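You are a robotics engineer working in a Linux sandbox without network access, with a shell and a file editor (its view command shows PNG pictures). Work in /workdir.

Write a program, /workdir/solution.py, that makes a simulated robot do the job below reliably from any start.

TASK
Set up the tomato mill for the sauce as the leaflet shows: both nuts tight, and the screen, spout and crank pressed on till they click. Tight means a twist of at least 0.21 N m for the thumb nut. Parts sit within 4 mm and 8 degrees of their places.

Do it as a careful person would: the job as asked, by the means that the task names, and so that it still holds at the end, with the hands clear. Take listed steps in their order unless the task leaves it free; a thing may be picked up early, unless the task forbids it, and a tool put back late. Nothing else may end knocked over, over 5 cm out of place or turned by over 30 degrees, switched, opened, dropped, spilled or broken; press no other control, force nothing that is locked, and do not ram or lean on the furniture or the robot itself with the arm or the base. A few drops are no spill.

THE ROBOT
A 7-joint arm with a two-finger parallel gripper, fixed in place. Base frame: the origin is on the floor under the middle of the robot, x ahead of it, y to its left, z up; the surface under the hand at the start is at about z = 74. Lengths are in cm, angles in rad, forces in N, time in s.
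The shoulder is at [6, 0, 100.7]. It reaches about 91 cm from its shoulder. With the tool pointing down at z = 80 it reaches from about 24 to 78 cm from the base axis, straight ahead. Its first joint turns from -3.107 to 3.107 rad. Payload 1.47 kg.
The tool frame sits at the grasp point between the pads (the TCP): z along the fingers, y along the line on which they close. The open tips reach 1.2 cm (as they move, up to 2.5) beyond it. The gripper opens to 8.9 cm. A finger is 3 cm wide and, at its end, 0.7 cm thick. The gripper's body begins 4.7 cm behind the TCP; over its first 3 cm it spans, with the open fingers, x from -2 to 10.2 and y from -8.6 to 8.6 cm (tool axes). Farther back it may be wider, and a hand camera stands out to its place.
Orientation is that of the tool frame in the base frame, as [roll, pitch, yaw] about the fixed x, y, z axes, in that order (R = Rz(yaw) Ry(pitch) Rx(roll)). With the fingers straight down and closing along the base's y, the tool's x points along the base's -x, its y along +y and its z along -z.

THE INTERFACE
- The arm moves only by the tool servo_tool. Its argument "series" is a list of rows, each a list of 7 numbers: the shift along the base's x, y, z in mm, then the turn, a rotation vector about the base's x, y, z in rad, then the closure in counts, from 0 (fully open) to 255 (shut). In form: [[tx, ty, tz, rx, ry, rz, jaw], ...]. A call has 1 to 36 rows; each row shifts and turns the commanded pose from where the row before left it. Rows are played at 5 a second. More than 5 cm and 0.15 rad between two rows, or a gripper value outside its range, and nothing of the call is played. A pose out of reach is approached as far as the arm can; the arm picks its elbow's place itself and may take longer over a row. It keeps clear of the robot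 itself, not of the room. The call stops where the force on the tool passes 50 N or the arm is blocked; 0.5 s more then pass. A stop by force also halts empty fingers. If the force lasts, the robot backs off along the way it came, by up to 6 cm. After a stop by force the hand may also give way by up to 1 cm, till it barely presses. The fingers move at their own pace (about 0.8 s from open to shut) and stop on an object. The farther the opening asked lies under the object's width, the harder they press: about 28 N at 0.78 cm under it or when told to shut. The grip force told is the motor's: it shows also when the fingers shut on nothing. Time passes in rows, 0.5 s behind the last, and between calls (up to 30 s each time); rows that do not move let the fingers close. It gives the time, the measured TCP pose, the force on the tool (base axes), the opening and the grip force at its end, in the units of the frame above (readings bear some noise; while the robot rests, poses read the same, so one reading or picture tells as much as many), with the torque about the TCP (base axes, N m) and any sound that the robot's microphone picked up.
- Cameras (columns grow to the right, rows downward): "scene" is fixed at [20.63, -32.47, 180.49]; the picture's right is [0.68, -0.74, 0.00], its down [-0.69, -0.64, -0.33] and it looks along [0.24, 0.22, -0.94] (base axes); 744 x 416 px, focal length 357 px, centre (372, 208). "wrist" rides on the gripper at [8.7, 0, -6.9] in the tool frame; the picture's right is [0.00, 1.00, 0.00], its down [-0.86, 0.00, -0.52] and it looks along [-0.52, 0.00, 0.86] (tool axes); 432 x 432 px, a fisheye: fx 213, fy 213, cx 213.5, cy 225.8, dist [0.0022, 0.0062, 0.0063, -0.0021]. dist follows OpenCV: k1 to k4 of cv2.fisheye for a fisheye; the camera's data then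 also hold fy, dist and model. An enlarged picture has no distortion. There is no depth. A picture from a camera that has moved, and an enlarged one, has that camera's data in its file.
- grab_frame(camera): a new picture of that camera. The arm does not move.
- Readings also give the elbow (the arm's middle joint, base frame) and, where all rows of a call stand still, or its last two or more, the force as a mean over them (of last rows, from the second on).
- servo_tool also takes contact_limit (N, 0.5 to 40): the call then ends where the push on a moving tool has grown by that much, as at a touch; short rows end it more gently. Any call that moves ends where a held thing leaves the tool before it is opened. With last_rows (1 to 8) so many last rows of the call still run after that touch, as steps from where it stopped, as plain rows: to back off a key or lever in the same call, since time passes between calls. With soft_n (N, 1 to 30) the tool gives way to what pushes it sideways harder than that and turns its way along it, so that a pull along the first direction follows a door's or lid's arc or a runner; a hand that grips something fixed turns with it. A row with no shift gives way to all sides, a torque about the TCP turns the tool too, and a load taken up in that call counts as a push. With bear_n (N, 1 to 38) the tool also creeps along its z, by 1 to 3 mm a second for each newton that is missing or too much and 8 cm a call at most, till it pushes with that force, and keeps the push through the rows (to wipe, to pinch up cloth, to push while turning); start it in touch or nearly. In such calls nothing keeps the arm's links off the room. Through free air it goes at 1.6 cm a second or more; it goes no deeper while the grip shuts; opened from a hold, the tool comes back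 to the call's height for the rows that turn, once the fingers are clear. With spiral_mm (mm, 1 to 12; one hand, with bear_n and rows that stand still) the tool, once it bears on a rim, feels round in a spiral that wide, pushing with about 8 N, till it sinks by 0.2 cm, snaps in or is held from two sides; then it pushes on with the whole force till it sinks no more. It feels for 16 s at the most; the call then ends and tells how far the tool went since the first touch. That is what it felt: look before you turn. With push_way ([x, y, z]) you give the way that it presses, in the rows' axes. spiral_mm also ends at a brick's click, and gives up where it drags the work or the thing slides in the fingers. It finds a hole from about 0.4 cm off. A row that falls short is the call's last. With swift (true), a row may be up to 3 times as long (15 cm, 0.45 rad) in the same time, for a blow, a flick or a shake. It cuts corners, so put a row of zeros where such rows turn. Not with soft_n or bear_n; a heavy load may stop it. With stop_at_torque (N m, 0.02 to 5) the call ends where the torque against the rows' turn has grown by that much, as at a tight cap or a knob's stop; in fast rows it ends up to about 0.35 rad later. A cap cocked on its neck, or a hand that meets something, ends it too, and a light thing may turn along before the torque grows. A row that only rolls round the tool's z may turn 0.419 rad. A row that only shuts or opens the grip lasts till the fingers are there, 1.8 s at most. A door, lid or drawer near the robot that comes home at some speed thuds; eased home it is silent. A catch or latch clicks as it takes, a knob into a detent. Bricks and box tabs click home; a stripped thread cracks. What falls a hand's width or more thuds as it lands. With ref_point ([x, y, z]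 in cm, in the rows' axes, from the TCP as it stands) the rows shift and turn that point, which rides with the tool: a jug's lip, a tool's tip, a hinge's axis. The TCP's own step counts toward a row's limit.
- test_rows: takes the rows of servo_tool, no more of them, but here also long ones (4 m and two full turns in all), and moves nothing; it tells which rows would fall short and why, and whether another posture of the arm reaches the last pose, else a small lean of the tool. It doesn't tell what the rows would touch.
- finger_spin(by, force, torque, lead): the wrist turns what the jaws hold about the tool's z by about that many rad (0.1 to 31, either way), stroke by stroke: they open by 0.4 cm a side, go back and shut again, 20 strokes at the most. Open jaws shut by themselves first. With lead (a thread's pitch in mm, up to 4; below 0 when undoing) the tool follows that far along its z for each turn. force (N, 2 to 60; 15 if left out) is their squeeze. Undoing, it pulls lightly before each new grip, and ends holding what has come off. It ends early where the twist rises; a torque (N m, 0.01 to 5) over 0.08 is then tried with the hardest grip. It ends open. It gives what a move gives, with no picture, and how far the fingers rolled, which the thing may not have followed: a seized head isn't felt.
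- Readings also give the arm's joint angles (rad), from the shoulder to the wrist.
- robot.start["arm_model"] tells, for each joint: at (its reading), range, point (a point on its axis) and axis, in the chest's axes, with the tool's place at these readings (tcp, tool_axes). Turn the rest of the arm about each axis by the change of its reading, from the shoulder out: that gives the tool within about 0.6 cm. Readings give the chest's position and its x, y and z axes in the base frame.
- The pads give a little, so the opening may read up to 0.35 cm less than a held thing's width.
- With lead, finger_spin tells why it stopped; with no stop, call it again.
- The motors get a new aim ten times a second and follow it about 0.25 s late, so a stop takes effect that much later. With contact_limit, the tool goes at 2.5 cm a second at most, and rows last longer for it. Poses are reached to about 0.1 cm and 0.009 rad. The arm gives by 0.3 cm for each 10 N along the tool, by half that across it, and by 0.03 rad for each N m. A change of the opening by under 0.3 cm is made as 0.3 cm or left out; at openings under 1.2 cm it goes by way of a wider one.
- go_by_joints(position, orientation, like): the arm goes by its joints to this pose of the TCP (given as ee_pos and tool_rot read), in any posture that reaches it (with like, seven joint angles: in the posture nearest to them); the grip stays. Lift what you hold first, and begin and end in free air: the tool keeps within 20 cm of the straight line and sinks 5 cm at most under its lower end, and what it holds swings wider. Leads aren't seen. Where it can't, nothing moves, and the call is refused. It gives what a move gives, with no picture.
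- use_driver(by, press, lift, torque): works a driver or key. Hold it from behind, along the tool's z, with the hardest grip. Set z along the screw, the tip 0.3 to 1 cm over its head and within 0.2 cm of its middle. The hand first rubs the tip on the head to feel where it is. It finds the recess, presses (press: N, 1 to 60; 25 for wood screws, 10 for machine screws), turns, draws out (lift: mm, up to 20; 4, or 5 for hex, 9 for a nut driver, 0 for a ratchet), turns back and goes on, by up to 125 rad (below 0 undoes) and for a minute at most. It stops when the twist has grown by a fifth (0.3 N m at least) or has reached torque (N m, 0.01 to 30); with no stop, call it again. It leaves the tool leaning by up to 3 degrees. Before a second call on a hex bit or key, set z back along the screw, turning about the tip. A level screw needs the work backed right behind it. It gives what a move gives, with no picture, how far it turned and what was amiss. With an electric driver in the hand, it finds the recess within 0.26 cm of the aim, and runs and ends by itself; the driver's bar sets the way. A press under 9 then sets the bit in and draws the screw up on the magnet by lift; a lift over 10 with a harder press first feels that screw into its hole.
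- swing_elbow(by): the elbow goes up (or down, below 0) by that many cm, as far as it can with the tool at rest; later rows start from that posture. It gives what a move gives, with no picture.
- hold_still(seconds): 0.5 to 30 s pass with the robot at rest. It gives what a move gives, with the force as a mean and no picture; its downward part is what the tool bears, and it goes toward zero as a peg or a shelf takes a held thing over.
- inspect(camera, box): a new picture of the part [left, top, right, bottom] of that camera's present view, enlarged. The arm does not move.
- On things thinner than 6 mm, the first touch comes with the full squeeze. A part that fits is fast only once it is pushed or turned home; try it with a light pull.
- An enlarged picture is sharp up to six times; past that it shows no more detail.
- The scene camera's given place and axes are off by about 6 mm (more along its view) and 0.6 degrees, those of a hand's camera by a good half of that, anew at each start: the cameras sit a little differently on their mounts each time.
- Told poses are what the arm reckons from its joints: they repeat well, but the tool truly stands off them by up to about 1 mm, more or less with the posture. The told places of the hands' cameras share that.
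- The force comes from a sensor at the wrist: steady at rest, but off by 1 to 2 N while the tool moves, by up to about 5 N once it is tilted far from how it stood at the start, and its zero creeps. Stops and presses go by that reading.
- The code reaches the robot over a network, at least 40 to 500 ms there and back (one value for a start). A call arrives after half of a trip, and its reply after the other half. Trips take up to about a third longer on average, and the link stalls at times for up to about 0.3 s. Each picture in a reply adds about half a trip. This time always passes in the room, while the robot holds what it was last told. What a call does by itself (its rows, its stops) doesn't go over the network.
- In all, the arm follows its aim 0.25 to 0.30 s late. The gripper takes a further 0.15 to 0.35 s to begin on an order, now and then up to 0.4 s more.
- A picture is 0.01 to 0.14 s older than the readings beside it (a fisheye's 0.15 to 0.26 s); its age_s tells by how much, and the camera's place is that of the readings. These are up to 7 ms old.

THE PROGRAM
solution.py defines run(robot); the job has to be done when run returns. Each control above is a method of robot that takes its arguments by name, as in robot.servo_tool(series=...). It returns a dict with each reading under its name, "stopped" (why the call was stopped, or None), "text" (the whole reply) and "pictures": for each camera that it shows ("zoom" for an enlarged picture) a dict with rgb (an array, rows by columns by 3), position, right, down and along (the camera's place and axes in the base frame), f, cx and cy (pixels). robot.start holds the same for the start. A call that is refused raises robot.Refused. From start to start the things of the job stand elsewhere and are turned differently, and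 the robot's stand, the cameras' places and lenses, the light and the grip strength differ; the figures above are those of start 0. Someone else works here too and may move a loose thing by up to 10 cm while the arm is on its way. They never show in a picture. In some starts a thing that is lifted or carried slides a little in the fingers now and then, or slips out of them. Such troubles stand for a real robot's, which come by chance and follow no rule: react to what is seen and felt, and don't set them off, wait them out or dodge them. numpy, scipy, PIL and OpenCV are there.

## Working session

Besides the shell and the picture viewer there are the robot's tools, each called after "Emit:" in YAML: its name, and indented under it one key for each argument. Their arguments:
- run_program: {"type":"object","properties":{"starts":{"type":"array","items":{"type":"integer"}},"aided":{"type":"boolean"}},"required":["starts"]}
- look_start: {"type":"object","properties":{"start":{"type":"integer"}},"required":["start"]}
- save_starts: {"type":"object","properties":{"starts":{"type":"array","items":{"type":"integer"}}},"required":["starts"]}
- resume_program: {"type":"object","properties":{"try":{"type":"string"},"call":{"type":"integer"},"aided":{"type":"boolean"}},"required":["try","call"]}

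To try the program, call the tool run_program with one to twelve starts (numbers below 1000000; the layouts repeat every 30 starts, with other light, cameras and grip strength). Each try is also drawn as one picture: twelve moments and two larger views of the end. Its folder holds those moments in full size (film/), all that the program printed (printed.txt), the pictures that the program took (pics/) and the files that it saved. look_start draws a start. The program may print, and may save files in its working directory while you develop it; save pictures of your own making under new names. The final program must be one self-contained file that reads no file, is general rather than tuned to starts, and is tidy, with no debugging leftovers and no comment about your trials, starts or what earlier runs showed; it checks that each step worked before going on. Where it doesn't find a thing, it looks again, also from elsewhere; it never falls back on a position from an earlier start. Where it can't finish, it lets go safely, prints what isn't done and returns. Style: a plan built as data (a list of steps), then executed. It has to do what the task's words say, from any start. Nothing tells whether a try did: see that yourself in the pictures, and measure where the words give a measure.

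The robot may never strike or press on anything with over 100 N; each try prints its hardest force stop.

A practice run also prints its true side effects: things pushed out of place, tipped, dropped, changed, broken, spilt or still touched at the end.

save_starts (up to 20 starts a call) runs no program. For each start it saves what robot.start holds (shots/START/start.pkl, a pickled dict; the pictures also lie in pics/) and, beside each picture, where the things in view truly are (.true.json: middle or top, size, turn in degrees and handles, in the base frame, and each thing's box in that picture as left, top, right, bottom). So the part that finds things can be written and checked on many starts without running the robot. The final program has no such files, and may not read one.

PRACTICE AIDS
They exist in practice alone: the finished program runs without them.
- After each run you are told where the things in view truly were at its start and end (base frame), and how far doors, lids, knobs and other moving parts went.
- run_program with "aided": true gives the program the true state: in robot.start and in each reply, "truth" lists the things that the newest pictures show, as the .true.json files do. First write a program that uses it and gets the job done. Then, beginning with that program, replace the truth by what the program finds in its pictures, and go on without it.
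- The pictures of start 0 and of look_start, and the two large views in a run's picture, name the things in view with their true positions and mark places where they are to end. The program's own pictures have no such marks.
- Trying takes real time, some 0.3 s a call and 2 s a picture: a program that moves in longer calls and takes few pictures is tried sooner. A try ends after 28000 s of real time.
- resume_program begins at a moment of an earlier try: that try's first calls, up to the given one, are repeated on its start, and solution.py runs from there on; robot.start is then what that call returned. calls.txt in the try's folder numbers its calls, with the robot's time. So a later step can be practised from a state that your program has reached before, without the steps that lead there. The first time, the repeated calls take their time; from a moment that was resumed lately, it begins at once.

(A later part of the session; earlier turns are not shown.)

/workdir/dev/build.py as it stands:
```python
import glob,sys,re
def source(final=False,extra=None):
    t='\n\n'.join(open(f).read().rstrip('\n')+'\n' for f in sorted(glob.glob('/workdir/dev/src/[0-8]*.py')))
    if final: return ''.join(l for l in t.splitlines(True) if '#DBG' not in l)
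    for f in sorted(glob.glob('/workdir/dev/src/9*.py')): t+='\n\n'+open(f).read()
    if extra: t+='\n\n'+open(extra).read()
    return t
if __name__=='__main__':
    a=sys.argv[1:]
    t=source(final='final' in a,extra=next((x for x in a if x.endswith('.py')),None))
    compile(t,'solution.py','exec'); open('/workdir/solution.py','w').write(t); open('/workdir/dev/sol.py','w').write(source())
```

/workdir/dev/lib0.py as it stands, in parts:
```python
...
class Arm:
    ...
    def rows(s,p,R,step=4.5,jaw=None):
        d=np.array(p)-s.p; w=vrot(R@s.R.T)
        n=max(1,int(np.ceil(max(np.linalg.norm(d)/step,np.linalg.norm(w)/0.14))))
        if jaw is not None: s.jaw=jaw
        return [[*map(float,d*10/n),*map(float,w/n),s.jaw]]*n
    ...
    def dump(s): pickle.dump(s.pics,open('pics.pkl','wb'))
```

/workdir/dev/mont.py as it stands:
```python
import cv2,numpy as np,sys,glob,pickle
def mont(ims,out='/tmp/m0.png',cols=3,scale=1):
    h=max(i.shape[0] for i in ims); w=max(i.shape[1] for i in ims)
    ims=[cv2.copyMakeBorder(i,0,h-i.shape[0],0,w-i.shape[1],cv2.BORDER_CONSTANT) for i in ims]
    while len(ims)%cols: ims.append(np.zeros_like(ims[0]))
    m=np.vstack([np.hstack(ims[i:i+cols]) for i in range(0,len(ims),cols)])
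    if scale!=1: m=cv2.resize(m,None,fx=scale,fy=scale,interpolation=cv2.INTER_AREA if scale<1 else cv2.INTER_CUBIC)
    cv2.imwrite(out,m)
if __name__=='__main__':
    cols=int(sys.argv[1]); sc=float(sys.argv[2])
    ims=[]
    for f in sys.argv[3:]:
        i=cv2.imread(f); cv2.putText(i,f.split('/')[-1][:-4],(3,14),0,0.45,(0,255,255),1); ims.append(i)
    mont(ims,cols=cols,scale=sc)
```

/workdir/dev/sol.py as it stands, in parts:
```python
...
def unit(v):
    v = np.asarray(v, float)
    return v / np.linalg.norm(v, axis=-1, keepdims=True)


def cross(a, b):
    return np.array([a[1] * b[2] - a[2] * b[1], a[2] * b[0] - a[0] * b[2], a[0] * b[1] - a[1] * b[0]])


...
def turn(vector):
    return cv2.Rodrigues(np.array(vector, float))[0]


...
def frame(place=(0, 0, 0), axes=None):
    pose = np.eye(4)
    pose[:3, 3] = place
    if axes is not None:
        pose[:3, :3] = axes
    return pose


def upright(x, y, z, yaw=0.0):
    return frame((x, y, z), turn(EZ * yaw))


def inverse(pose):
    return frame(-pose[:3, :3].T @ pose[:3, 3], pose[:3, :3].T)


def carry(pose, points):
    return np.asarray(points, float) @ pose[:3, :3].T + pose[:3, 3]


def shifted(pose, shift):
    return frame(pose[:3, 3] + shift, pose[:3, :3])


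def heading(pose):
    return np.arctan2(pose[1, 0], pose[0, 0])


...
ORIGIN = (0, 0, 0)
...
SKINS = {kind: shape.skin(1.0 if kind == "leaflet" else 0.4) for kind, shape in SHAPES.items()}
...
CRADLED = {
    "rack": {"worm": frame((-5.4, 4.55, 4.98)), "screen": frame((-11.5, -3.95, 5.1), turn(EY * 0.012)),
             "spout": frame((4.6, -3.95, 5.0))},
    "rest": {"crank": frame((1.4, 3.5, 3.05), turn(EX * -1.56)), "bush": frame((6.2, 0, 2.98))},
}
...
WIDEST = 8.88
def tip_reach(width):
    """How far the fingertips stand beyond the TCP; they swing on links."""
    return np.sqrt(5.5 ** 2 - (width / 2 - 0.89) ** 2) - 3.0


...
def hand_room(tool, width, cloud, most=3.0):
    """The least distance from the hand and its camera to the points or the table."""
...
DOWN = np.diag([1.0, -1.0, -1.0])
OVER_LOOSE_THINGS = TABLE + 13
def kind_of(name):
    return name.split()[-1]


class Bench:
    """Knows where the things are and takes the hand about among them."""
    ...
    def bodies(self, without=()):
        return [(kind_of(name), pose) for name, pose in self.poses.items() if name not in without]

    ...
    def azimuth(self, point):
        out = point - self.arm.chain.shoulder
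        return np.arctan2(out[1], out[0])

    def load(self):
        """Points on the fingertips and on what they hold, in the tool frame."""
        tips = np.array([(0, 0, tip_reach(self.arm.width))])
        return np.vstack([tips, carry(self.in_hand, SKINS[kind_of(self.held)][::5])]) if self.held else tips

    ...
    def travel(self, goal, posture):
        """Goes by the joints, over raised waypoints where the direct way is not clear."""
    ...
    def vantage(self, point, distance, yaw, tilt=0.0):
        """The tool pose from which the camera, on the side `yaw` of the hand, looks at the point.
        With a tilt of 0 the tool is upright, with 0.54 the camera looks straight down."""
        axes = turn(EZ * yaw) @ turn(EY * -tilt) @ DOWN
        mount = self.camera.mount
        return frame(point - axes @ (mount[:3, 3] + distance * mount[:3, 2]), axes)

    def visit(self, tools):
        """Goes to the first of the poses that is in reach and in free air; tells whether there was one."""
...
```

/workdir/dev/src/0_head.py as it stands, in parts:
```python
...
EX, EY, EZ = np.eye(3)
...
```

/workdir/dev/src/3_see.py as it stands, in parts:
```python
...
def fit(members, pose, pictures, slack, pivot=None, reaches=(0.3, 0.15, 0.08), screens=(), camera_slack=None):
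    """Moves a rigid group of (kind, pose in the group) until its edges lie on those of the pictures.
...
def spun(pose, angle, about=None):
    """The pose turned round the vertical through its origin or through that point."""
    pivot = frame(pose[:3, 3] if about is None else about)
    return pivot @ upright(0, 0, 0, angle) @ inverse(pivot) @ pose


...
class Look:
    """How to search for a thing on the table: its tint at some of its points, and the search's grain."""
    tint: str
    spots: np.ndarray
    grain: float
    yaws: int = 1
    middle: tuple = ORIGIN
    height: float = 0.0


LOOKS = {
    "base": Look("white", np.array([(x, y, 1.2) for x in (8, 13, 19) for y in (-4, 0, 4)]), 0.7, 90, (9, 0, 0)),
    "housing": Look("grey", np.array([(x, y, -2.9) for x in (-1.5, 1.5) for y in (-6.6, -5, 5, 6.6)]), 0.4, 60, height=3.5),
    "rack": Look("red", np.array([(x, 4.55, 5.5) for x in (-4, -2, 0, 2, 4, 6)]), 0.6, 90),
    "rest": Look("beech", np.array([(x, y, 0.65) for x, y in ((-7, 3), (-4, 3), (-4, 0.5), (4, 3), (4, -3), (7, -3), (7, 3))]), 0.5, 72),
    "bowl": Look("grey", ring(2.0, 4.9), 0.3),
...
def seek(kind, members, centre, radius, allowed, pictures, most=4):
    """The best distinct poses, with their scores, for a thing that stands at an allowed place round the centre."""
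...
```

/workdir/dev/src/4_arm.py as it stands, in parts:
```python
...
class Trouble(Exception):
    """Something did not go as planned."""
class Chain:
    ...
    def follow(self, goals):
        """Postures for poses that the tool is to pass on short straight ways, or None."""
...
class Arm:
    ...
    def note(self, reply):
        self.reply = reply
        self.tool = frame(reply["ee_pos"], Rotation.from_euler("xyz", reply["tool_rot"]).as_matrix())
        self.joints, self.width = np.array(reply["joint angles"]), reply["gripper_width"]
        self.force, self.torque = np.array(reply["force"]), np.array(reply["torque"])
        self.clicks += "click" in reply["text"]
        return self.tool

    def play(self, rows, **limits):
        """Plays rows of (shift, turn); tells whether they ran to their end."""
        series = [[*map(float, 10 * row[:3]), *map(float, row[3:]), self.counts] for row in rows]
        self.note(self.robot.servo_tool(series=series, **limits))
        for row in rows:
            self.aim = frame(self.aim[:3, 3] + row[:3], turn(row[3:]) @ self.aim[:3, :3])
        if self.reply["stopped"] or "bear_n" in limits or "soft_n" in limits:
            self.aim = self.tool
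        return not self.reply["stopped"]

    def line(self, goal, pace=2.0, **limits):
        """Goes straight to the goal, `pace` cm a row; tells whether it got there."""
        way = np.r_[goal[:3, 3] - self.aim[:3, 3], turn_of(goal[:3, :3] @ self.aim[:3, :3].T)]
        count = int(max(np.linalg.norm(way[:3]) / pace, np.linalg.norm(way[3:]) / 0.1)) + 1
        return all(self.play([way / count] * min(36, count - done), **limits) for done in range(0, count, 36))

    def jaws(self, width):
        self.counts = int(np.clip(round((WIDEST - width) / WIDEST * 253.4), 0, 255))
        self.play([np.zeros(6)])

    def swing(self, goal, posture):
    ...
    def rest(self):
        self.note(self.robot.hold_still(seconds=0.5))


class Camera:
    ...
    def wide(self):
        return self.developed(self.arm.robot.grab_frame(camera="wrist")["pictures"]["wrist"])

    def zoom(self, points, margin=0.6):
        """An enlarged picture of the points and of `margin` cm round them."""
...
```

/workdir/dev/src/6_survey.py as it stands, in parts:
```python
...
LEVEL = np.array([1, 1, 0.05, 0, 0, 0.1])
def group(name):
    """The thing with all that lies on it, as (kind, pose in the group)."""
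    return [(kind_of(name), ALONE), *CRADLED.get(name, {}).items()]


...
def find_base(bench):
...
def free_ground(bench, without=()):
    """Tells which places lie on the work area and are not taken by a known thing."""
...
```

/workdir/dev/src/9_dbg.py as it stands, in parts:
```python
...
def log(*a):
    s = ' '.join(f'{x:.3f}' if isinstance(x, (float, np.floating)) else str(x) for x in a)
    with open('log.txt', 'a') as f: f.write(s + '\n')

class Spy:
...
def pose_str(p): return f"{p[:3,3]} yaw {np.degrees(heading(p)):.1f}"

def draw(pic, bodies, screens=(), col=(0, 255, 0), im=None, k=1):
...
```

```bash
cd /workdir/dev; cat >> src/6_survey.py <<'EOF'


def overview(bench, points, sides, distance=44):
    """Wide pictures straight down on the points."""
    return [bench.camera.wide() for point in points
            if bench.visit(bench.vantage(point, distance, bench.azimuth(point) + side, 0.5) for side in sides)]


def settle(bench, name, pose):
    bench.poses[name] = pose
    bench.poses.update({part: pose @ place for part, place in CRADLED.get(name, {}).items()})


def confirm(bench, name, pose):
    """Takes a close look at a place where the thing may stand; records it if it does."""
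    kind, members = kind_of(name), group(name)
    points = carry(pose, np.vstack([carry(place, SKINS[member]) for member, place in members]))
    middle = points.mean(0)
    views = (bench.vantage(middle, distance, bench.azimuth(middle) + side, tilt)
             for distance, side, tilt in product((32, 38), (1.2, -1.2, 0), (0.25, 0.55)))
    if not bench.visit(views):
        return False
    picture = bench.camera.zoom(points, 2.0)
    poses = [pose, spun(pose, np.pi)] if kind == "housing" else [pose]
    match = max((fit(members, guess, [picture], LEVEL, reaches=(0.9, 0.6, 0.4, 0.25, 0.15), screens=bench.bodies([name]))
                 for guess in poses), key=lambda match: match.share)
    if match.share > LOOKS[kind].share:
        settle(bench, name, match.pose)
    return match.share > LOOKS[kind].share


def search(bench, names, centre, radius, pictures):
    """Finds what it can of the named things in the pictures; returns the names of the others."""
    missing = []
    for name in names:
        leads = seek(kind_of(name), group(name), centre, radius, free_ground(bench), pictures)
        if not any(score > 0.12 and confirm(bench, name, pose) for score, pose in leads):
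            missing.append(name)
    return missing


def survey(bench, names):
    """Finds the named things anywhere on the work area, from other sides if need be."""
    base = bench.poses["base"]
    for sides, stations in (((0, 0.5, -0.5), ((-30, -8), (3, -8), (36, -8))),
                            ((1.6, -1.6), ((-36, 5), (-14, -14), (20, -14), (42, 0))),
                            ((-1.6, 1.6), ((-42, -10), (-22, 10), (3, -16), (36, 8)))):
        pictures = overview(bench, carry(base, [(x, y, 0) for x, y in stations]), sides)
        names = search(bench, names, carry(base, (4, 0, 0)), 68, pictures)
        if not names:
            return
    raise Trouble("not found: " + ", ".join(names))
EOF
python3 - <<'EOF'
p='src/3_see.py'; s=open(p).read()
s=s.replace("    height: float = 0.0\n","    height: float = 0.0\n    share: float = 0.45\n")
open(p,'w').write(s)
EOF
cat > src/7_grip.py <<'EOF'
# ---------------------------------------------------------------- choosing grips

@dataclass
class Grip:
    """The tool's pose in the part's frame, the width held, the opening to come with, and how much it is shunned."""
    tool: np.ndarray
    width: float
    opening: float
    cost: float


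def grips(point, width, depths, spare=1.6, pitches=(0,), rolls=(0,), yaw=0.0, cost=0.0, back_cost=0.0):
    """Grips from above that close along the part's y, with the tips `depth` past the point.
    The camera is on the side of +x, or, at `back_cost`, on the other."""
    found = []
    for depth, pitch, roll, back in product(depths, pitches, rolls, (0, 1)):
        axes = turn(EZ * yaw) @ turn(EX * roll) @ turn(EY * pitch) @ DOWN @ turn(EZ * np.pi * back)
        found.append(Grip(frame(np.add(point, (depth - tip_reach(width)) * axes[:, 2]), axes), width, min(width + spare, WIDEST),
                          cost + back * back_cost + 2 * abs(depth - depths[0]) + 3 * abs(pitch)))
    return found


LEANS = (0, 0.2, -0.2, 0.4, -0.4)
GRIPS = {
    "bowl": grips((0, 4.21, 4.96), 0.58, (2.0,), 2.4, LEANS[:3]),
    "cup": grips((0, 0, 4.96), 5.6, (2.2,), 1.8, LEANS[:3]) + grips((0, 2.4, 4.96), 0.8, (2.0,), 1.6, cost=2),
    "housing": grips(ORIGIN, 5.8, (0.9,), 1.8, LEANS[:3], (0, 0.15, -0.15)),
    "nut": grips((0, 0, 2), 2.6, (1.4, 1.1), 1.8, LEANS),
    "worm": grips((3.9, 0, 0), 4.66, (0.9, 0.6), 1.6, LEANS[:3], back_cost=2),
    "screen": grips((1.6, 0, 0), 6.8, (1.0, 0.7), 1.6, LEANS[:3], back_cost=2),
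    "spout": [grip for x in (2.1, 2.6) for grip in grips((x, 0, 0), 3.6, (0.7, 0.45, 0.2), 1.4, LEANS, back_cost=2)],
    "bush": grips((-0.8, 0, 0), 2.2, (0.42,), 1.4, yaw=np.pi, back_cost=2),
    "crank": [grip for lean, down in ((1.05, 3.5), (0.92, 3.8), (0.79, 4.15))
              for grip in grips((-1.58, 0, -down), 0.44, (0.7,), 1.2, (-lean,), yaw=np.pi / 2, cost=-3 * lean)],
    "hopper": grips((0, 5.72, 7.4), 0.56, (1.6,), 1.8, LEANS[:3]),
    "pusher": grips((0, 0, 10.8), 2.38, (2.8,), 2.0, LEANS[:3]),
}
SPINS = {"bowl": EZ, "cup": EZ, "nut": EZ, "hopper": EZ, "pusher": EZ, "worm": EX, "screen": EX, "spout": EX, "bush": EX}


@dataclass
class Stance:
    """A tool pose at work, the poses that lead to it, the first of them first, and the postures for those."""
    path: list
    postures: list
    cost: float


def lean_of(tool):
    return np.arccos(np.clip(-tool[2, 2], -1, 1))


def backed(tool, distance):
    return shifted(tool, -distance * tool[:3, 2])


def spins_of(kind, pose):
    """The poses that look the same as this one."""
    if kind not in SPINS:
        return [pose]
    if SPINS[kind] is EZ:
        return [pose @ upright(0, 0, 0, yaw) for yaw in np.arange(24) * np.pi / 12]
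    level = np.arctan2(-pose[2, 1], pose[2, 2])
    return [pose @ frame(axes=turn(EX * (level + roll))) for roll in np.arange(-6, 7) * 0.1]


def best_stance(bench, paths, width, cloud, most=np.inf):
    """Of the tool paths, the one with the best mix of upright hand, room and easy posture."""
    best = Stance([], [], most)
    for cost, path in sorted(((4 * lean_of(path[-1]) ** 2, path) for path in paths), key=lambda item: item[0]):
        if cost >= best.cost:
            break
        near = cloud[np.linalg.norm(cloud - path[-1][:3, 3], axis=1) < 32]
        room = min(hand_room(tool, width, near, 2.0) for tool in path[::-1])
        cost += 0.5 / max(room, 0.01) - 0.25
        postures = room > 0.08 and cost < best.cost and bench.arm.chain.follow([path[0], path[-1]])
        if postures:
            joints = postures[-1]
            cost += 0.5 * abs(joints[2]) + 0.05 * joints[6] ** 2 + 2 * max(0.0, 0.9 - joints[3])
            if cost < best.cost:
                best = Stance(path, postures, cost)
    return best if best.path else None


def approach(tool):
    """The way down to a grip, from where the part is seen well."""
    rise = max(7.0, (OVER_LOOSE_THINGS + 2 - tool[2, 3]) / max(-tool[2, 2], 0.75))
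    return [backed(tool, distance) for distance in (rise, 4.0, 1.5, 0.0)]
EOF
cat > src/8_work.py <<'EOF'
# ---------------------------------------------------------------- the work

@dataclass
class Step:
    """Puts a part at `seat` in its parent's frame, along `way`, from `run` cm off; at `sight` cm it is aimed afresh."""
    part: str
    parent: str
    seat: tuple
    way: np.ndarray
    run: float
    sight: float
    mate: object
    short: float = 0.0


class Fitter:
    """Carries out one step."""

    def __init__(self, bench, step):
        self.bench, self.arm, self.camera, self.step = bench, bench.arm, bench.camera, step
        self.name, self.kind = step.part, kind_of(step.part)
        self.parent = bench.poses[step.parent]
        self.grip = None

    @property
    def seat(self):
        return self.parent @ frame(self.step.seat)

    @property
    def way(self):
        return self.parent[:3, :3] @ self.step.way

    @property
    def part(self):
        return self.arm.tool @ self.bench.in_hand

    @property
    def left(self):
        """How far the held part still is from its seat."""
        return (self.seat[:3, 3] - self.part[:3, 3]) @ self.way

    def placing(self, in_hand, width, most=np.inf):
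        """The best stance for seating the part as it lies in the hand."""
        step = self.step
        paths = [[shifted(seat @ inverse(in_hand), -self.way * distance) for distance in (step.run, step.sight, step.short)]
                 for seat in spins_of(self.kind, self.seat)]
        return best_stance(self.bench, paths, width + 0.8, self.bench.cloud([self.name]), most)

    def choose(self):
        """The grip that suits both picking and seating, and the stance for picking."""
        best, least, cloud = None, np.inf, self.bench.cloud()
        for grip in sorted(GRIPS[self.kind], key=lambda grip: grip.cost):
            paths = [approach(pose @ grip.tool) for pose in spins_of(self.kind, self.bench.poses[self.name])]
            pick = best_stance(self.bench, paths, grip.opening, cloud, least - grip.cost)
            place = pick and self.placing(inverse(grip.tool), grip.width, least - grip.cost - pick.cost)
            if place:
                best, least = (grip, pick), grip.cost + pick.cost + place.cost
        if best is None:
            raise Trouble(f"no grip on the {self.name} is in reach")
        return best

    def points(self, kind, pose):
        return carry(pose, SKINS[kind][::3])

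    def spot(self):
        """Measures the part where it lies; tells whether it is there."""
        bench, pose = self.bench, self.bench.poses[self.name]
        self.arm.rest()
        picture = self.camera.zoom(self.points(self.kind, pose), 1.2)
        lying = SPINS.get(self.kind) is not EZ and self.kind != "housing"
        slack = (0.5, 0.3, 0.05, 0.01, 0.01, 0.03) if lying else (0.5, 0.5, 0.03, 0, 0, 0.05)
        rolls = np.arange(6) * np.pi / 3 if self.kind == "worm" else [0]
        match = max((fit(group(self.name), pose @ frame(axes=turn(EX * roll)), [picture], np.add(slack, (0, 0, 0, len(rolls) > 1, 0, 0)),
                         upright(*pose[:3, 3], heading(pose)), (0.6, 0.35, 0.2, 0.1, 0.06), bench.bodies([self.name])) for roll in rolls),
                    key=lambda match: match.share)
        if match.share > 0.4:
            bench.poses[self.name] = match.pose
        return match.share > 0.4

    def pick(self):
        bench, arm = self.bench, self.arm
        self.grip, stance = self.choose()
        bench.travel(stance.path[0], stance.postures[0])
        if not self.spot():
            raise Trouble(f"the {self.name} is not where it was")
        pose = bench.poses[self.name]
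        tool = self.lined_up(stance.path[-1] @ inverse(self.grip.tool), pose) @ self.grip.tool
        arm.set_jaws(self.grip.opening)
        if not (arm.line(backed(tool, 4.5)) and arm.line(tool, 0.5, contact_limit=6)):
            raise Trouble(f"the hand met something on its way to the {self.name}")
        arm.jaws(0)
        if abs(arm.width - self.grip.width) > 0.5:
            raise Trouble(f"the {self.name} is not between the fingers")
        bench.held, bench.in_hand = self.name, inverse(tool) @ pose
        arm.line(shifted(tool, 1.5 * unit(EZ - tool[:3, 2])), 0.5)
        arm.line(shifted(tool, 6 * unit(EZ - tool[:3, 2])), 1.5)

    def lined_up(self, pose, target):
        """The target pose, spun about the part's own axis so as to be nearest to `pose`."""
        if self.kind not in SPINS:
            return target
        have, want = pose[:3, :3] @ SPINS[self.kind], target[:3, :3] @ SPINS[self.kind]
        return frame(target[:3, 3], turn(unit(cross(have, want) + 1e-12) * np.arccos(np.clip(have @ want, -1, 1))) @ pose[:3, :3])

    def aim_at(self, distance):
        """The tool pose that holds the part that far from its seat."""
        return shifted(self.lined_up(self.part, self.seat), -distance * self.way) @ inverse(self.bench.in_hand)

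    def measure_held(self, picture):
        bench, tool = self.bench, self.arm.tool
        match = fit(group(self.name), self.part, [picture], (0.2, 0.03, 0.2, 0.02, 0.08, 0.02), tool @ frame((0, 0, 1.2)),
                    (0.4, 0.25, 0.15, 0.08, 0.06), bench.bodies([self.name]))
        bench.in_hand = inverse(tool) @ match.pose
        return match.share

    def sight(self):
        """Measures the held part and its seat from where the hand stands."""
        bench = self.bench
        self.arm.rest()
        if self.measure_held(self.camera.zoom(self.points(self.kind, self.part))) < 0.3:
            raise Trouble(f"the {self.name} is not seen in the hand")
        parent = self.step.parent
        points = self.points(kind_of(parent), self.parent)
        picture = self.camera.zoom(points[np.linalg.norm(points - self.seat[:3, 3], axis=1) < 11])
        match = fit(group(parent), self.parent, [picture], (0.08, 0.08, 0.05, 0.003, 0.003, 0.004), frame(self.seat[:3, 3]),
                    (0.25, 0.15, 0.08, 0.06), [*bench.bodies([self.name, parent]), (self.kind, self.part)])
        if match.share > 0.35:
            self.parent = match.pose

    def bring(self):
        bench, arm, step = self.bench, self.arm, self.step
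        stance = self.placing(bench.in_hand, arm.width)
        if stance is None:
            raise Trouble(f"the {self.name} cannot be brought to its seat in this grip")
        bench.travel(stance.path[0], stance.postures[0])
        self.sight()
        if step.run > step.sight:
            arm.line(self.aim_at(step.run))
            if not arm.line(self.aim_at(step.sight), 0.5, contact_limit=6):
                raise Trouble(f"the {self.name} met something before its seat")
            self.sight()
        arm.line(self.aim_at(step.sight))

    def slide(self, distance, force):
        """Goes on along the way till the part is that far from its seat or the force has grown so much."""
        return self.arm.line(self.aim_at(distance), 0.2, contact_limit=force)

    def let_go(self):
        bench, arm = self.bench, self.arm
        bench.poses[self.name] = self.lined_up(self.part, shifted(self.seat, -max(self.left, 0) * self.way))
        arm.jaws(arm.width + 1.0)
        bench.held = None
        arm.line(backed(arm.aim, 4.0), 1.0)
        arm.set_jaws(WIDEST)
        arm.line(backed(arm.aim, 3.0))

    def set_down(self):
        self.slide(-0.4, 4)
        if self.left > 0.25:
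            raise Trouble(f"the {self.name} does not go down on its seat")
        self.let_go()

    def do(self):
        self.pick()
        self.bring()
        self.step.mate(self)


PLAN = [
    Step("bowl", "base", (8.7, 0, 1.2), -EZ, 2.5, 2.5, Fitter.set_down),
    Step("cup", "base", (18.3, 0, 1.2), -EZ, 2.5, 2.5, Fitter.set_down),
    Step("housing", "base", (0, 0, 12.5), -EZ, 4.0, 4.0, Fitter.set_down),
    Step("far nut", "base", (0, 5.8, 9.58), -EZ, 6.0, 2.4, Fitter.set_down),
    Step("near nut", "base", (0, -5.8, 9.58), -EZ, 6.0, 2.4, Fitter.set_down),
    Step("worm", "housing", (-3.9, 0, 0), -EX, 16.5, 9.2, Fitter.set_down, 5.8),
    Step("screen", "housing", (2.5, 0, 0), -EX, 12.0, 2.6, Fitter.set_down),
    Step("spout", "screen", (10.9, 0, 0), -EX, 3.0, 3.0, Fitter.set_down),
    Step("bush", "housing", (-6.95, 0, 0), EX, 5.8, 5.8, Fitter.set_down),
    Step("crank", "housing", (-9.1, 0, 0), EX, 3.0, 3.0, Fitter.set_down),
    Step("hopper", "housing", (0, 0, 3.6), -EZ, 3.2, 3.2, Fitter.set_down),
    Step("pusher", "hopper", (0, 0, -0.6), -EZ, 9.5, 3.6, Fitter.set_down),
]
LOOSE = ["hopper", "rack", "bowl", "cup", "rest", "housing", "pusher", "far nut", "near nut"]
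EOF
python3 - <<'EOF'
p='src/4_arm.py'; s=open(p).read()
s=s.replace('''    def jaws(self, width):
        self.counts = int(np.clip(round((WIDEST - width) / WIDEST * 253.4), 0, 255))
        self.play([np.zeros(6)])
''','''    def set_jaws(self, width):
        """The opening for the next rows."""
        self.counts = int(np.clip(round((WIDEST - width) / 0.035), 0, 255))

    def jaws(self, width):
        self.set_jaws(width)
        self.play([np.zeros(6)])
''')
open(p,'w').write(s)
EOF
cat >> src/9_dbg.py <<'EOF'

def save_state(b, tag):
    r = b.arm.robot; b.arm.robot = None; cache = b.camera.lens.cache; b.camera.lens.cache = {}; rep = b.arm.reply
    b.arm.reply = {k: v for k, v in rep.items() if k not in ('pictures', 'truth')}
    lens = {k: v for k, v in vars(b.camera.lens).items() if k not in ('hand',)}
    st = dict(n=r.n, bench={k: v for k, v in vars(b).items() if k not in ('arm', 'camera')}, arm={k: v for k, v in vars(b.arm).items() if k != 'chain'},
              chain=vars(b.arm.chain), cam={k: v for k, v in vars(b.camera).items() if k not in ('arm', 'lens')}, lens=lens)
    pickle.dump(st, open(f'state_{tag}.pkl', 'wb'))
    b.arm.robot = r; b.arm.reply = rep
    log(f'== state {tag} at call {r.n}')

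def load_state(robot, path):
    st = pickle.load(open(path, 'rb'))
    def make(cls, d):
        o = cls.__new__(cls); vars(o).update(d); return o
    b = make(Bench, st['bench']); b.arm = make(Arm, st['arm']); b.arm.chain = make(Chain, st['chain'])
    b.camera = make(Camera, st['cam']); b.camera.arm = b.arm; b.camera.lens = make(Picture, st['lens'])
    b.arm.robot = Spy(robot, st['n']) if robot is not None else None
    return b

def snap(b, tag, points=None):
    p = b.camera.wide() if points is None else b.camera.zoom(points)
    cv2.imwrite(f'{tag}.jpg', np.hstack([draw(p, []), draw(p, [(k, q) for k, q in b.bodies([b.held]) if k != 'leaflet'] + ([(kind_of(b.held), b.arm.tool @ b.in_hand)] if b.held else []))]))
EOF
cat > x1.py <<'EOF'
def run(robot):
    robot = Spy(robot); b = Bench(robot)
    find_base(b)
    survey(b, LOOSE)
    for k, p in b.poses.items(): log(k, pose_str(p))
    save_state(b, 0)
    for i, step in enumerate(PLAN[:3]):
        log('== step', step.part)
        Fitter(b, step).do()
        save_state(b, i + 1)
EOF
python3 build.py x1.py
```

```text
(no output)
```

Emit:
run_program:
  starts: [0]

```text
start 0: the program ran to its end; ended at 264 s after 136 calls; force stops 0; side effects: none; picture: runs/008_start0/film.png
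truly, at the start (base frame, cm): mill housing middle [62.0, 32.5, 78.3], turned -45.0 degrees; mill worm middle [70.4, -31.2, 79.0], turned -20.0 degrees; spacer bush middle [38.6, 28.5, 77.0], turned -49.0 degrees; hopper middle [48.6, -42.0, 77.7], turned -75.0 degrees; tomato pusher middle [45.5, -8.2, 79.4], turned -68.0 degrees; pulp bowl middle [35.5, 4.4, 76.5], turned 66.0 degrees; skin cup middle [46.3, 21.4, 76.5], turned -98.0 degrees; thumb nut middle [43.5, -16.5, 75.0], turned -101.0 degrees; thumb nut middle [39.3, 17.8, 75.0], turned 63.0 degrees; cone screen middle [60.8, -29.2, 79.1], turned 81.0 degrees; skin spout middle [64.4, -40.6, 79.0], turned 96.0 degrees; mill crank middle [31.8, 33.7, 77.1], turned 53.0 degrees; crank rest middle [33.7, 32.2, 75.2], turned -37.0 degrees
truly, at the end (base frame, cm): mill housing middle [52.7, 5.8, 87.4], turned -75.0 degrees; mill worm middle [70.4, -31.2, 79.0], turned -20.0 degrees; spacer bush middle [38.6, 28.5, 77.0], turned -49.0 degrees; hopper middle [48.6, -42.0, 77.7], turned -75.0 degrees; tomato pusher middle [45.5, -8.2, 79.4], turned -68.0 degrees; pulp bowl middle [55.3, -3.5, 77.9], turned 51.0 degrees; skin cup middle [57.8, -12.9, 77.9], turned -173.0 degrees; thumb nut middle [43.5, -16.5, 75.0], turned -101.0 degrees; thumb nut middle [39.3, 17.8, 75.0], turned 63.0 degrees; cone screen middle [60.8, -29.2, 79.1], turned 81.0 degrees; skin spout middle [64.4, -40.6, 79.0], turned 96.0 degrees; mill crank middle [31.8, 33.7, 77.1], turned 53.0 degrees; leaflet middle [84.8, 6.1, 87.3], turned -75.0 degrees; crank rest middle [33.7, 32.2, 75.2], turned -37.0 degrees; drying rack middle [66.2, -33.0, 76.3], turned -73.0 degrees
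```

```bash
cd /workdir/runs/008_start0; grep -v -e hold_ log.txt | awk '/state 0/{f=1} f||!/go_by/' | cut -c1-230
```

```text
 fit1 base share 0.78 [52.93  5.23 73.74] yaw -74.7 moved [-0.18  0.35 -0.26] [0.15 0.14 1.25]  0.1s
 fit2 base share 0.80 [52.88  4.96 73.99] yaw -74.7 moved [-0.06 -0.28 -0.01] [0.04 0.05 0.07] fix [0.1928, 0.0916, -0.2876, 0.0066, -0.003, -0.0015] 0.4s
 fit3 hopper share 0.88 [ 48.62 -41.87  73.94] yaw 0.0 moved [-0.03 -0.07 -0.06] [0.   0.   0.02]  0.1s
 fit4 rack+worm+screen+spout share 0.44 [ 66.08 -32.49  73.97] yaw -72.5 moved [ 0.26  0.07 -0.03] [ 0.    0.   -0.47]  0.1s
 fit5 bowl share 0.93 [35.39  4.47 73.93] yaw 0.0 moved [-0.07 -0.26 -0.07] [0.   0.   0.02]  0.1s
 fit6 cup share 0.91 [46.32 21.48 73.96] yaw 0.0 moved [ 0.09 -0.25 -0.04] [0.   0.   0.01]  0.1s
 fit7 rest+crank+bush share 0.77 [33.59 32.34 73.9 ] yaw -36.9 moved [ 0.01 -0.11 -0.1 ] [ 0.    0.   -1.92]  0.1s
 fit8 housing share 0.32 [62.51 32.16 77.52] yaw 134.5 moved [-0.22 -0.18  0.02] [ 0.    0.   -3.47]  0.1s
 fit9 housing share 0.74 [62.76 31.88 77.42] yaw -45.4 moved [ 0.03 -0.46 -0.08] [ 0.    0.   -3.41]  0.1s
 fit10 pusher share 0.56 [45.51 -8.12 73.97] yaw 0.0 moved [-0.18 -0.14 -0.03] [0.   0.   0.01]  0.1s
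 fit11 nut share 0.67 [ 43.45 -16.44  73.98] yaw 0.0 moved [-0.14 -0.16 -0.02] [0.   0.   0.01]  0.0s
 fit12 nut share 0.37 [ 48.9  -41.42  74.01] yaw -0.0 moved [0.25 0.38 0.01] [ 0.  0. -0.]  0.0s
 fit13 nut share 0.66 [39.25 17.87 73.99] yaw 0.0 moved [ 0.05 -0.61 -0.01] [0. 0. 0.]  0.1s
 fit14 rack+worm+screen+spout share 0.59 [ 66.18 -32.88  73.94] yaw -72.5 moved [ 0.37 -0.32 -0.06] [ 0.    0.   -0.55]  0.2s
base [52.88  4.96 73.99] yaw -74.7
leaflet [74.98  3.75 73.98] yaw -74.7
hopper [ 48.62 -41.87  73.94] yaw 0.0
bowl [35.39  4.47 73.93] yaw 0.0
cup [46.32 21.48 73.96] yaw 0.0
rest [33.59 32.34 73.9 ] yaw -36.9
crank [36.81 34.3  76.95] yaw -36.9
bush [38.55 28.62 76.88] yaw -36.9
housing [62.76 31.88 77.42] yaw -45.4
pusher [45.51 -8.12 73.97] yaw 0.0
far nut [ 43.45 -16.44  73.98] yaw 0.0
near nut [39.25 17.87 73.99] yaw 0.0
rack [ 66.18 -32.88  73.94] yaw -72.5
worm [ 68.9  -26.36  78.92] yaw -72.5
screen [ 58.97 -23.09  79.04] yaw -72.5
spout [ 63.79 -38.45  78.94] yaw -72.5
== state 0 at call 78
== step bowl
  #79 go_by t167 r174   [ 55.59 -10.91  98.25] F [ 0.  -0.3 -0.4] T [ 0.04 -0.02  0.  ] w 8.880 0.100 [-0.28  0.08  0.03  1.91  0.11  1.11 -0.64] 
  #80 go_by t169 r175   [35.37  0.18 89.01] F [ 0.2  0.1 -0.5] T [-0.02  0.03  0.  ] w 8.880 0.000 [ 0.   -0.52  0.01  2.75  0.    0.9   0.01] 
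 fit15 bowl share 0.91 [35.36  4.47 73.99] yaw 0.0 moved [-0.03  0.    0.06] [ 0.    0.   -0.01]  0.1s
  #83 servo t173 r178 [-0.03  0.   -5.08]  [35.41  0.23 83.96] F [ 0.  -0.4  0.1] T [ 0.06 -0.01  0.  ] w 2.960 0.100  
  #84 servo t176 r180 [ 0.   0.  -4.5] {'contact_limit': 6} [35.4   0.2  79.43] F [-0.2  0.  -0.4] T [ 0.   -0.04 -0.01] w 2.960 0.100  
  #85 servo t178 r181 [0. 0. 0.]  [35.39  0.2  79.42] F [ 0.3 -0.4  0. ] T [ 0.01  0.01 -0.01] w 0.640 27.100  mean force: [0.02, -0.2, -0.12]
  #86 servo t179 r182 [0.  0.  1.5]  [35.41  0.19 80.96] F [ 0.1 -0.3 -1.6] T [-0.01  0.01  0.  ] w 0.640 27.600  
  #87 servo t181 r184 [0.  0.  4.5]  [35.38  0.22 85.48] F [ 0.  -0.1 -1.5] T [-0.05 -0.01  0.  ] w 0.640 27.600  
  #88 go_by t183 r187   [35.35  0.23 93.39] F [ 0.  -0.2 -1.6] T [-0.01 -0.02  0.  ] w 0.640 27.900 [ 0.   -0.59  0.01  2.67  0.    1.06  0.01] 
  #89 go_by t186 r190   [54.12 -7.51 93.56] F [ 0.  -0.2 -1.6] T [-0.03  0.01  0.  ] w 0.640 27.600 [-0.09  0.09 -0.07  2.03  0.01  1.02  0.09] 
  #90 go_by t187 r192   [54.08 -7.48 83.11] F [-0.1 -0.3 -1.4] T [ 0.   -0.01  0.  ] w 0.640 27.800 [-0.09  0.25 -0.06  2.15  0.02  0.74  0.08] 
 fit16 bowl share 0.81 [55.12 -3.44 77.75] yaw -14.6 moved [-0.03 -0.   -0.01] [-0.08 -0.15 -0.06]  0.1s
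 fit17 base share 0.85 [52.85  4.95 74.04] yaw -74.7 moved [-0.03 -0.    0.05] [-0.02 -0.12 -0.03]  0.1s
  #94 servo t191 r196 [-0.02 -0.01  0.04]  [54.11 -7.52 83.17] F [ 0.  -0.3 -1.4] T [-0.01  0.01  0.  ] w 0.640 27.800  
  #95 servo t194 r200 [ 0.   0.  -2.9] {'contact_limit': 4} [54.14 -7.56 80.83] F [-0.1 -0.4  0.1] T [ 0.   -0.03  0.01] w 0.640 27.700  stopped in row 15: the force on the tool changed by as much as was asked; the commanded pose 
  #96 servo t196 r201 [0. 0. 0.]  [54.14 -7.56 80.83] F [-0.1 -0.4 -0.1] T [ 0.06 -0.01  0.01] w 1.680 0.000  mean force: [-0.1, -0.22, -0.18]
  #97 servo t198 r203 [-0.02 -0.02  4.  ]  [54.07 -7.47 84.7 ] F [ 0.1 -0.1 -0.2] T [0.02 0.   0.  ] w 1.680 0.100  
  #98 servo t200 r204 [-0.02 -0.01  3.  ]  [54.02 -7.54 87.76] F [ 0.1 -0.2 -0.2] T [0.02 0.01 0.  ] w 8.880 0.000  
== state 1 at call 98
== step cup
  #99 go_by t204 r207   [46.36 21.33 89.  ] F [-0.3 -0.3 -0.2] T [ 0.03 -0.04  0.01] w 8.880 0.000 [ 0.41  0.06  0.07  2.21 -0.01  0.88 -0.03] 
 fit18 cup share 0.87 [46.26 21.46 73.98] yaw 0.0 moved [-0.06 -0.01  0.02] [ 0.  0. -0.]  0.1s
  #102 servo t208 r210 [-0.06 -0.01 -5.6 ]  [46.29 21.51 83.39] F [ 0.  -0.1 -0.3] T [ 0.01 -0.01  0.01] w 7.480 0.100  
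  #103 servo t210 r212 [ 0.  -0.  -4.5] {'contact_limit': 6} [46.28 21.46 78.93] F [-0.1  0.1 -0.1] T [-0.02 -0.03  0.01] w 7.480 0.100  
  #104 servo t212 r214 [0. 0. 0.]  [46.29 21.45 78.94] F [-0.1  0.  -0.2] T [ 0.   -0.02  0.  ] w 5.450 27.800  mean force: [-0.1, -0.07, -0.05]
  #105 servo t214 r216 [ 0.  -0.   1.5]  [46.31 21.48 80.41] F [ 0.  -0.5 -1. ] T [ 0.06 -0.01  0.  ] w 5.450 27.600  
  #106 servo t216 r218 [ 0.  -0.   4.5]  [46.19 21.44 84.99] F [ 0.1 -0.3 -0.9] T [0.05 0.01 0.  ] w 5.450 27.800  
  #107 go_by t217 r221   [46.2  21.44 92.97] F [ 0.1  0.3 -0.4] T [-0.04  0.    0.  ] w 5.450 27.800 [ 0.47 -0.    0.02  2.15 -0.    0.99 -0.04] 
  #108 go_by t219 r223   [ 57.71 -12.83  92.93] F [-0.2 -0.1 -1. ] T [ 0.02 -0.06  0.  ] w 5.450 27.600 [-0.23  0.24 -0.02  1.85  0.    1.05  0.54] 
  #109 go_by t220 r224   [ 57.69 -12.71  82.64] F [ 0.3 -0.2 -1. ] T [ 0.05  0.05 -0.01] w 5.450 27.400 [-0.22  0.39 -0.02  1.96  0.01  0.8   0.53] 
 fit19 cup share 0.76 [ 57.62 -12.62  77.71] yaw -74.7 moved [-0.14  0.    0.04] [ 0.34  0.24 -0.01]  0.1s
 fit20 base share 0.87 [52.84  4.95 74.02] yaw -74.7 moved [-0.05 -0.    0.02] [-0.   -0.   -0.02]  0.1s
  #113 servo t224 r229 [ 0.06 -0.1   0.07]  [ 57.79 -12.79  82.63] F [-0.2 -0.3 -0.7] T [ 0.04 -0.03  0.01] w 5.450 27.900  
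  #114 servo t227 r233 [-0.   0.  -2.9] {'contact_limit': 4} [ 57.8  -12.81  80.34] F [ 0.  -0.3  0.2] T [0.03 0.02 0.  ] w 5.450 27.900  stopped in row 15: the force on the tool changed by as much as was asked; the commanded pose
  #115 servo t229 r234 [0. 0. 0.]  [ 57.8  -12.81  80.33] F [-0.1 -0.3 -0.1] T [ 0.04 -0.02  0.  ] w 6.480 0.100  mean force: [0.1, -0.2, -0.1]
  #116 servo t231 r236 [ 0.01 -0.    4.  ]  [ 57.79 -12.78  84.31] F [ 0.1 -0.2 -0.4] T [0.03 0.01 0.  ] w 6.480 0.000  
  #117 servo t232 r237 [ 0.01 -0.    3.  ]  [ 57.84 -12.79  87.34] F [ 0.3 -0.2 -0.3] T [0.02 0.04 0.  ] w 8.880 0.000  
== state 2 at call 117
== step housing
  #118 go_by t234 r238   [62.71 31.98 89.  ] F [ 0.  -0.1 -0.4] T [0.02 0.   0.  ] w 8.880 0.200 [ 0.51  0.7   0.01  1.26 -0.01  1.18  1.31] 
 fit21 housing share 0.70 [62.67 31.88 77.43] yaw -45.4 moved [-0.07 -0.07  0.01] [0.   0.   0.02]  0.1s
  #121 servo t238 r241 [-0.1  -0.   -5.85]  [62.62 31.89 83.12] F [ 0.3 -0.3  0. ] T [0.04 0.03 0.  ] w 7.600 0.000  
  #122 servo t241 r243 [-0.  -0.  -4.5] {'contact_limit': 6} [62.61 31.89 78.67] F [-0.3 -0.2 -0.1] T [ 0.02 -0.05  0.  ] w 7.600 0.000  
  #123 servo t243 r245 [0. 0. 0.]  [62.61 31.89 78.71] F [-1.  -0.9  1.1] T [-0.13  0.29  0.02] w 5.600 28.600  mean force: [-0.22, -0.46, 0.46]
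  #124 servo t244 r247 [-0.  -0.   1.5]  [62.66 31.88 80.18] F [ 0.  -0.3 -3.9] T [ 0.03 -0.03  0.  ] w 5.600 27.700  
  #125 servo t246 r249 [-0.  -0.   4.5]  [62.61 31.85 84.69] F [-0.2 -0.2 -3.4] T [ 0.02 -0.06  0.  ] w 5.600 27.700  
  #126 go_by t247 r251   [62.63 31.8  92.69] F [-0.5 -0.3 -3.5] T [ 0.   -0.11 -0.01] w 5.600 27.700 [ 0.51  0.67  0.    1.2  -0.    1.26  1.3 ] 
  #127 go_by t249 r253   [52.88  4.89 92.74] F [ 0.2 -0.3 -3.9] T [0.01 0.02 0.  ] w 5.600 27.500 [ 0.14  0.05 -0.04  2.1   0.    0.99  1.41] 
  #128 go_by t250 r255   [52.91  4.93 91.68] F [ 0.  -0.4 -3.8] T [0.03 0.   0.01] w 5.600 28.100 [ 0.14  0.06 -0.04  2.12  0.    0.96  1.41] 
 fit22 housing share 0.70 [52.88  4.95 90.43] yaw -74.7 moved [-0.03  0.03  0.09] [0.   0.06 0.2 ]  0.1s
 fit23 base share 0.78 [52.85  5.02 73.99] yaw -74.7 moved [-0.01  0.05 -0.01] [ 0.07  0.08 -0.03]  0.1s
  #132 servo t254 r259 [0.04 0.02 0.08]  [52.91  4.92 91.81] F [ 0.  -0.3 -3.9] T [ 0.01 -0.01  0.01] w 5.600 27.600  
  #133 servo t259 r265 [-0.01  0.01 -4.4 ] {'contact_limit': 4} [52.96  4.94 87.82] F [ 0.3 -0.2 -3.1] T [ 0.01 -0.05  0.01] w 5.600 28.100  stopped in row 23: the force on the tool changed by as much as was asked; the commanded p
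  #134 servo t260 r267 [0. 0. 0.]  [52.96  4.94 87.84] F [ 0.1 -0.5 -0.4] T [0.07 0.01 0.  ] w 6.680 0.000  mean force: [-0.07, -0.44, -0.99]
  #135 servo t262 r268 [0.01 0.   4.  ]  [52.94  4.96 91.87] F [-0.1 -0.3 -0.4] T [ 0.03 -0.03  0.  ] w 6.680 0.000  
  #136 servo t264 r269 [0. 0. 3.]  [52.89  4.95 94.8 ] F [ 0.2 -0.4 -0.4] T [ 0.04  0.02 -0.01] w 8.840 0.000  
== state 3 at call 136
```

```bash
cd /workdir/runs/008_start0; grep '#95' log.txt | cut -c150-; cd fits; python3 /workdir/dev/mont.py 4 1 004.jpg 014.jpg 010.jpg 012.jpg 016.jpg 021.jpg 022.jpg 023.jpg
```

```text
ow 15: the force on the tool changed by as much as was asked; the commanded pose now lies on the row's line, as far along as the tool got
```

View /tmp/m0.png

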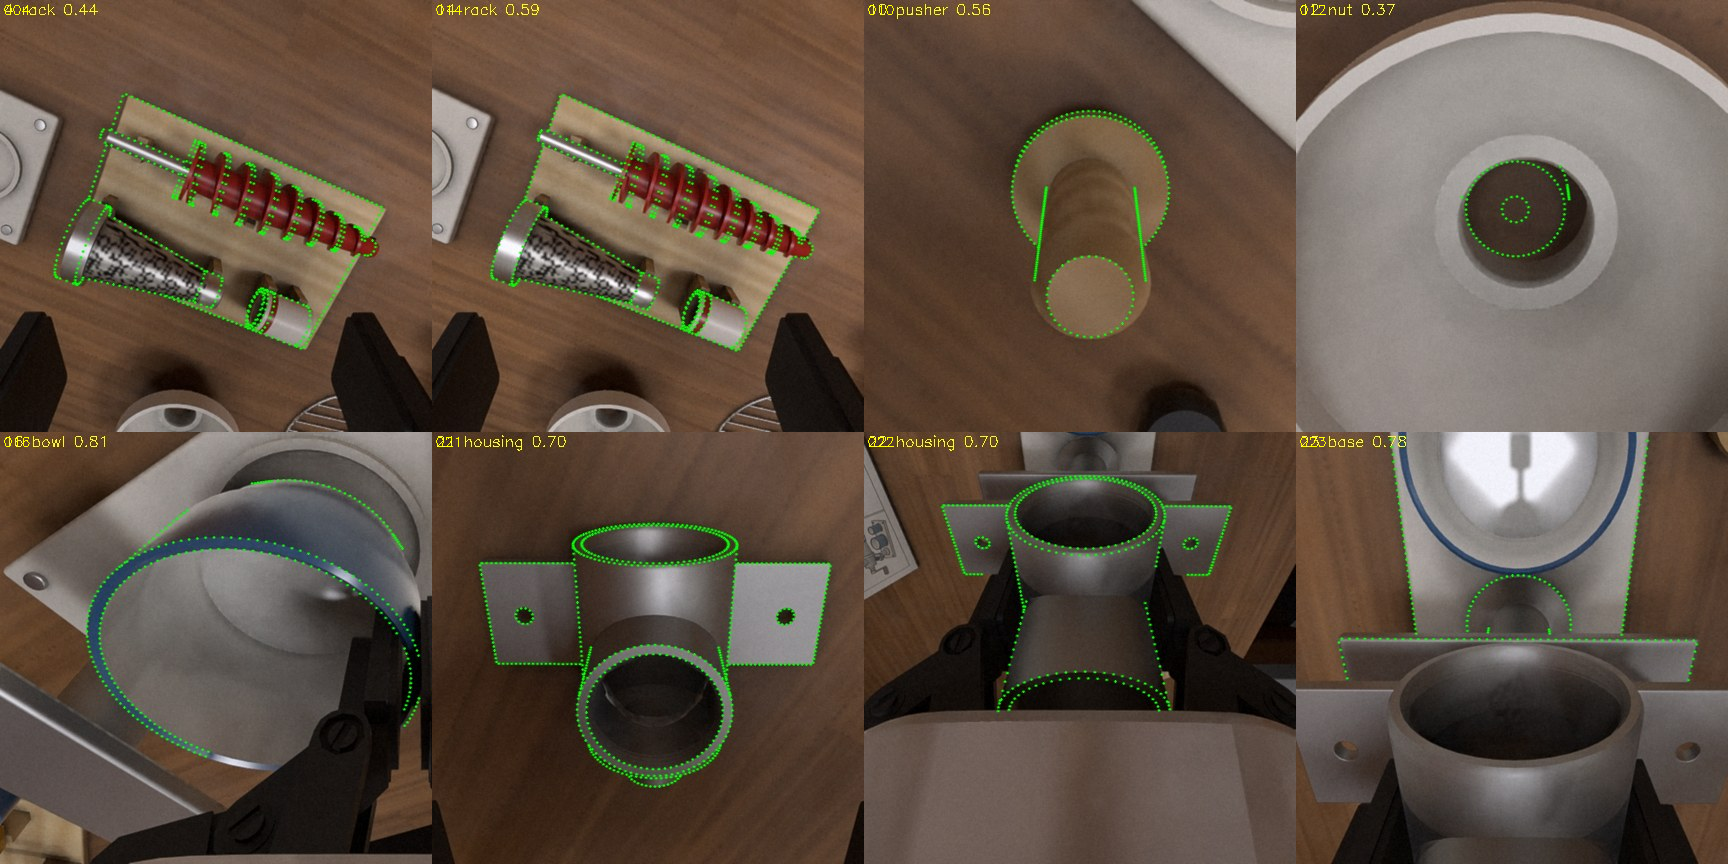

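```bash
cd /workdir/dev; python3 - <<'EOF'
p='src/4_arm.py'; s=open(p).read()
s=s.replace('''        self.note(self.robot.servo_tool(series=series, **limits))
        for row in rows:
            self.aim = frame(self.aim[:3, 3] + row[:3], turn(row[3:]) @ self.aim[:3, :3])
        if self.reply["stopped"] or "bear_n" in limits or "soft_n" in limits:
            self.aim = self.tool
''','''        self.note(self.robot.servo_tool(series=series, **limits))
        way = np.sum(rows, 0)
        if self.reply["stopped"] and "contact_limit" in limits:
            way = way * ((self.tool - self.aim)[:3, 3] @ way[:3]) / (way[:3] @ way[:3])
        self.aim = frame(self.aim[:3, 3] + way[:3], turn(way[3:]) @ self.aim[:3, :3])
        if set(limits) - {"contact_limit"} or (self.reply["stopped"] and not limits):
            self.aim = self.tool
''').replace('"""Plays rows of (shift, turn); tells','"""Plays rows of (shift, turn) that all go one way; tells')
open(p,'w').write(s)
p='src/8_work.py'; s=open(p).read()
s=s.replace("(8.7, 0, 1.2)","(8.7, 0, 1.4)").replace("(18.3, 0, 1.2)","(18.3, 0, 1.4)")
open(p,'w').write(s)
EOF
cat > x2.py <<'EOF'
def run(robot):
    b = load_state(robot, '/workdir/runs/008_start0/state_3.pkl'); arm = b.arm
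    P = np.array([36., 6, 74])
    t = frame(P + 8 * EZ, turn(EZ * 1.5) @ DOWN)
    b.travel(t, arm.chain.follow([t])[0])
    for w in (8.88, 5.0, 2.5, 0.0):
        arm.jaws(w)
        arm.line(frame(P + (tip_reach(arm.width) + .5) * EZ, t[:3, :3]))
        arm.line(frame(P + (tip_reach(arm.width) - .8) * EZ, t[:3, :3]), 0.05, contact_limit=2)
        arm.rest()
        log('TOUCH', arm.width, arm.tool[2, 3] - 74, tip_reach(arm.width), arm.force)
        arm.line(frame(P + 4 * EZ, t[:3, :3]))
    arm.line(t); arm.jaws(WIDEST)
    f = Fitter(b, PLAN[3]); f.pick(); f.bring()
    save_state(b, 'a')
    f.slide(-0.4, 4); log('left', f.left)
    snap(b, 'on', f.points('nut', f.part) + np.array([[0,0,0]]))
    save_state(b, 'b')
    for by in (0.5, 1.0, 3.0):
        arm.note(arm.robot.finger_spin(by=by, lead=1.0, force=15)); log(pose_str(arm.tool), arm.joints)
        snap(b, f'spin{by}', f.points('nut', f.part))
EOF
python3 build.py x2.py
```

```text
(no output)
```

Emit:
resume_program:
  try: "008_start0"
  call: 136

```text
start 0: the program ran to its end; ended at 355 s after 53 calls; force stops 0; side effects: none; picture: runs/009_start0/film.png
truly, at the start (base frame, cm): mill housing middle [62.0, 32.5, 78.3], turned -45.0 degrees; mill worm middle [70.4, -31.2, 79.0], turned -20.0 degrees; spacer bush middle [38.6, 28.5, 77.0], turned -49.0 degrees; hopper middle [48.6, -42.0, 77.7], turned -75.0 degrees; tomato pusher middle [45.5, -8.2, 79.4], turned -68.0 degrees; pulp bowl middle [35.5, 4.4, 76.5], turned 66.0 degrees; skin cup middle [46.3, 21.4, 76.5], turned -98.0 degrees; thumb nut middle [43.5, -16.5, 75.0], turned -101.0 degrees; thumb nut middle [39.3, 17.8, 75.0], turned 63.0 degrees; cone screen middle [60.8, -29.2, 79.1], turned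 81.0 degrees; skin spout middle [64.4, -40.6, 79.0], turned 96.0 degrees; mill crank middle [31.8, 33.7, 77.1], turned 53.0 degrees; crank rest middle [33.7, 32.2, 75.2], turned -37.0 degrees
truly, at the end (base frame, cm): mill housing middle [52.7, 5.8, 87.4], turned -75.0 degrees; mill worm middle [70.4, -31.2, 79.0], turned -20.0 degrees; hopper middle [48.6, -42.0, 77.7], turned -75.0 degrees; tomato pusher middle [45.5, -8.2, 79.4], turned -68.0 degrees; pulp bowl middle [55.3, -3.5, 77.9], turned 51.0 degrees; skin cup middle [57.8, -12.9, 77.9], turned -173.0 degrees; thumb nut middle [62.4, 3.9, 75.0], turned -157.0 degrees; cone screen middle [60.8, -29.2, 79.1], turned 81.0 degrees; skin spout middle [64.4, -40.6, 79.0], turned 96.0 degrees; mill crank middle [31.8, 33.7, 77.1], turned 53.0 degrees; leaflet middle [84.8, 6.1, 87.3], turned -75.0 degrees; crank rest middle [33.7, 32.2, 75.2], turned -37.0 degrees; drying rack middle [66.2, -33.0, 76.3], turned -73.0 degrees
```

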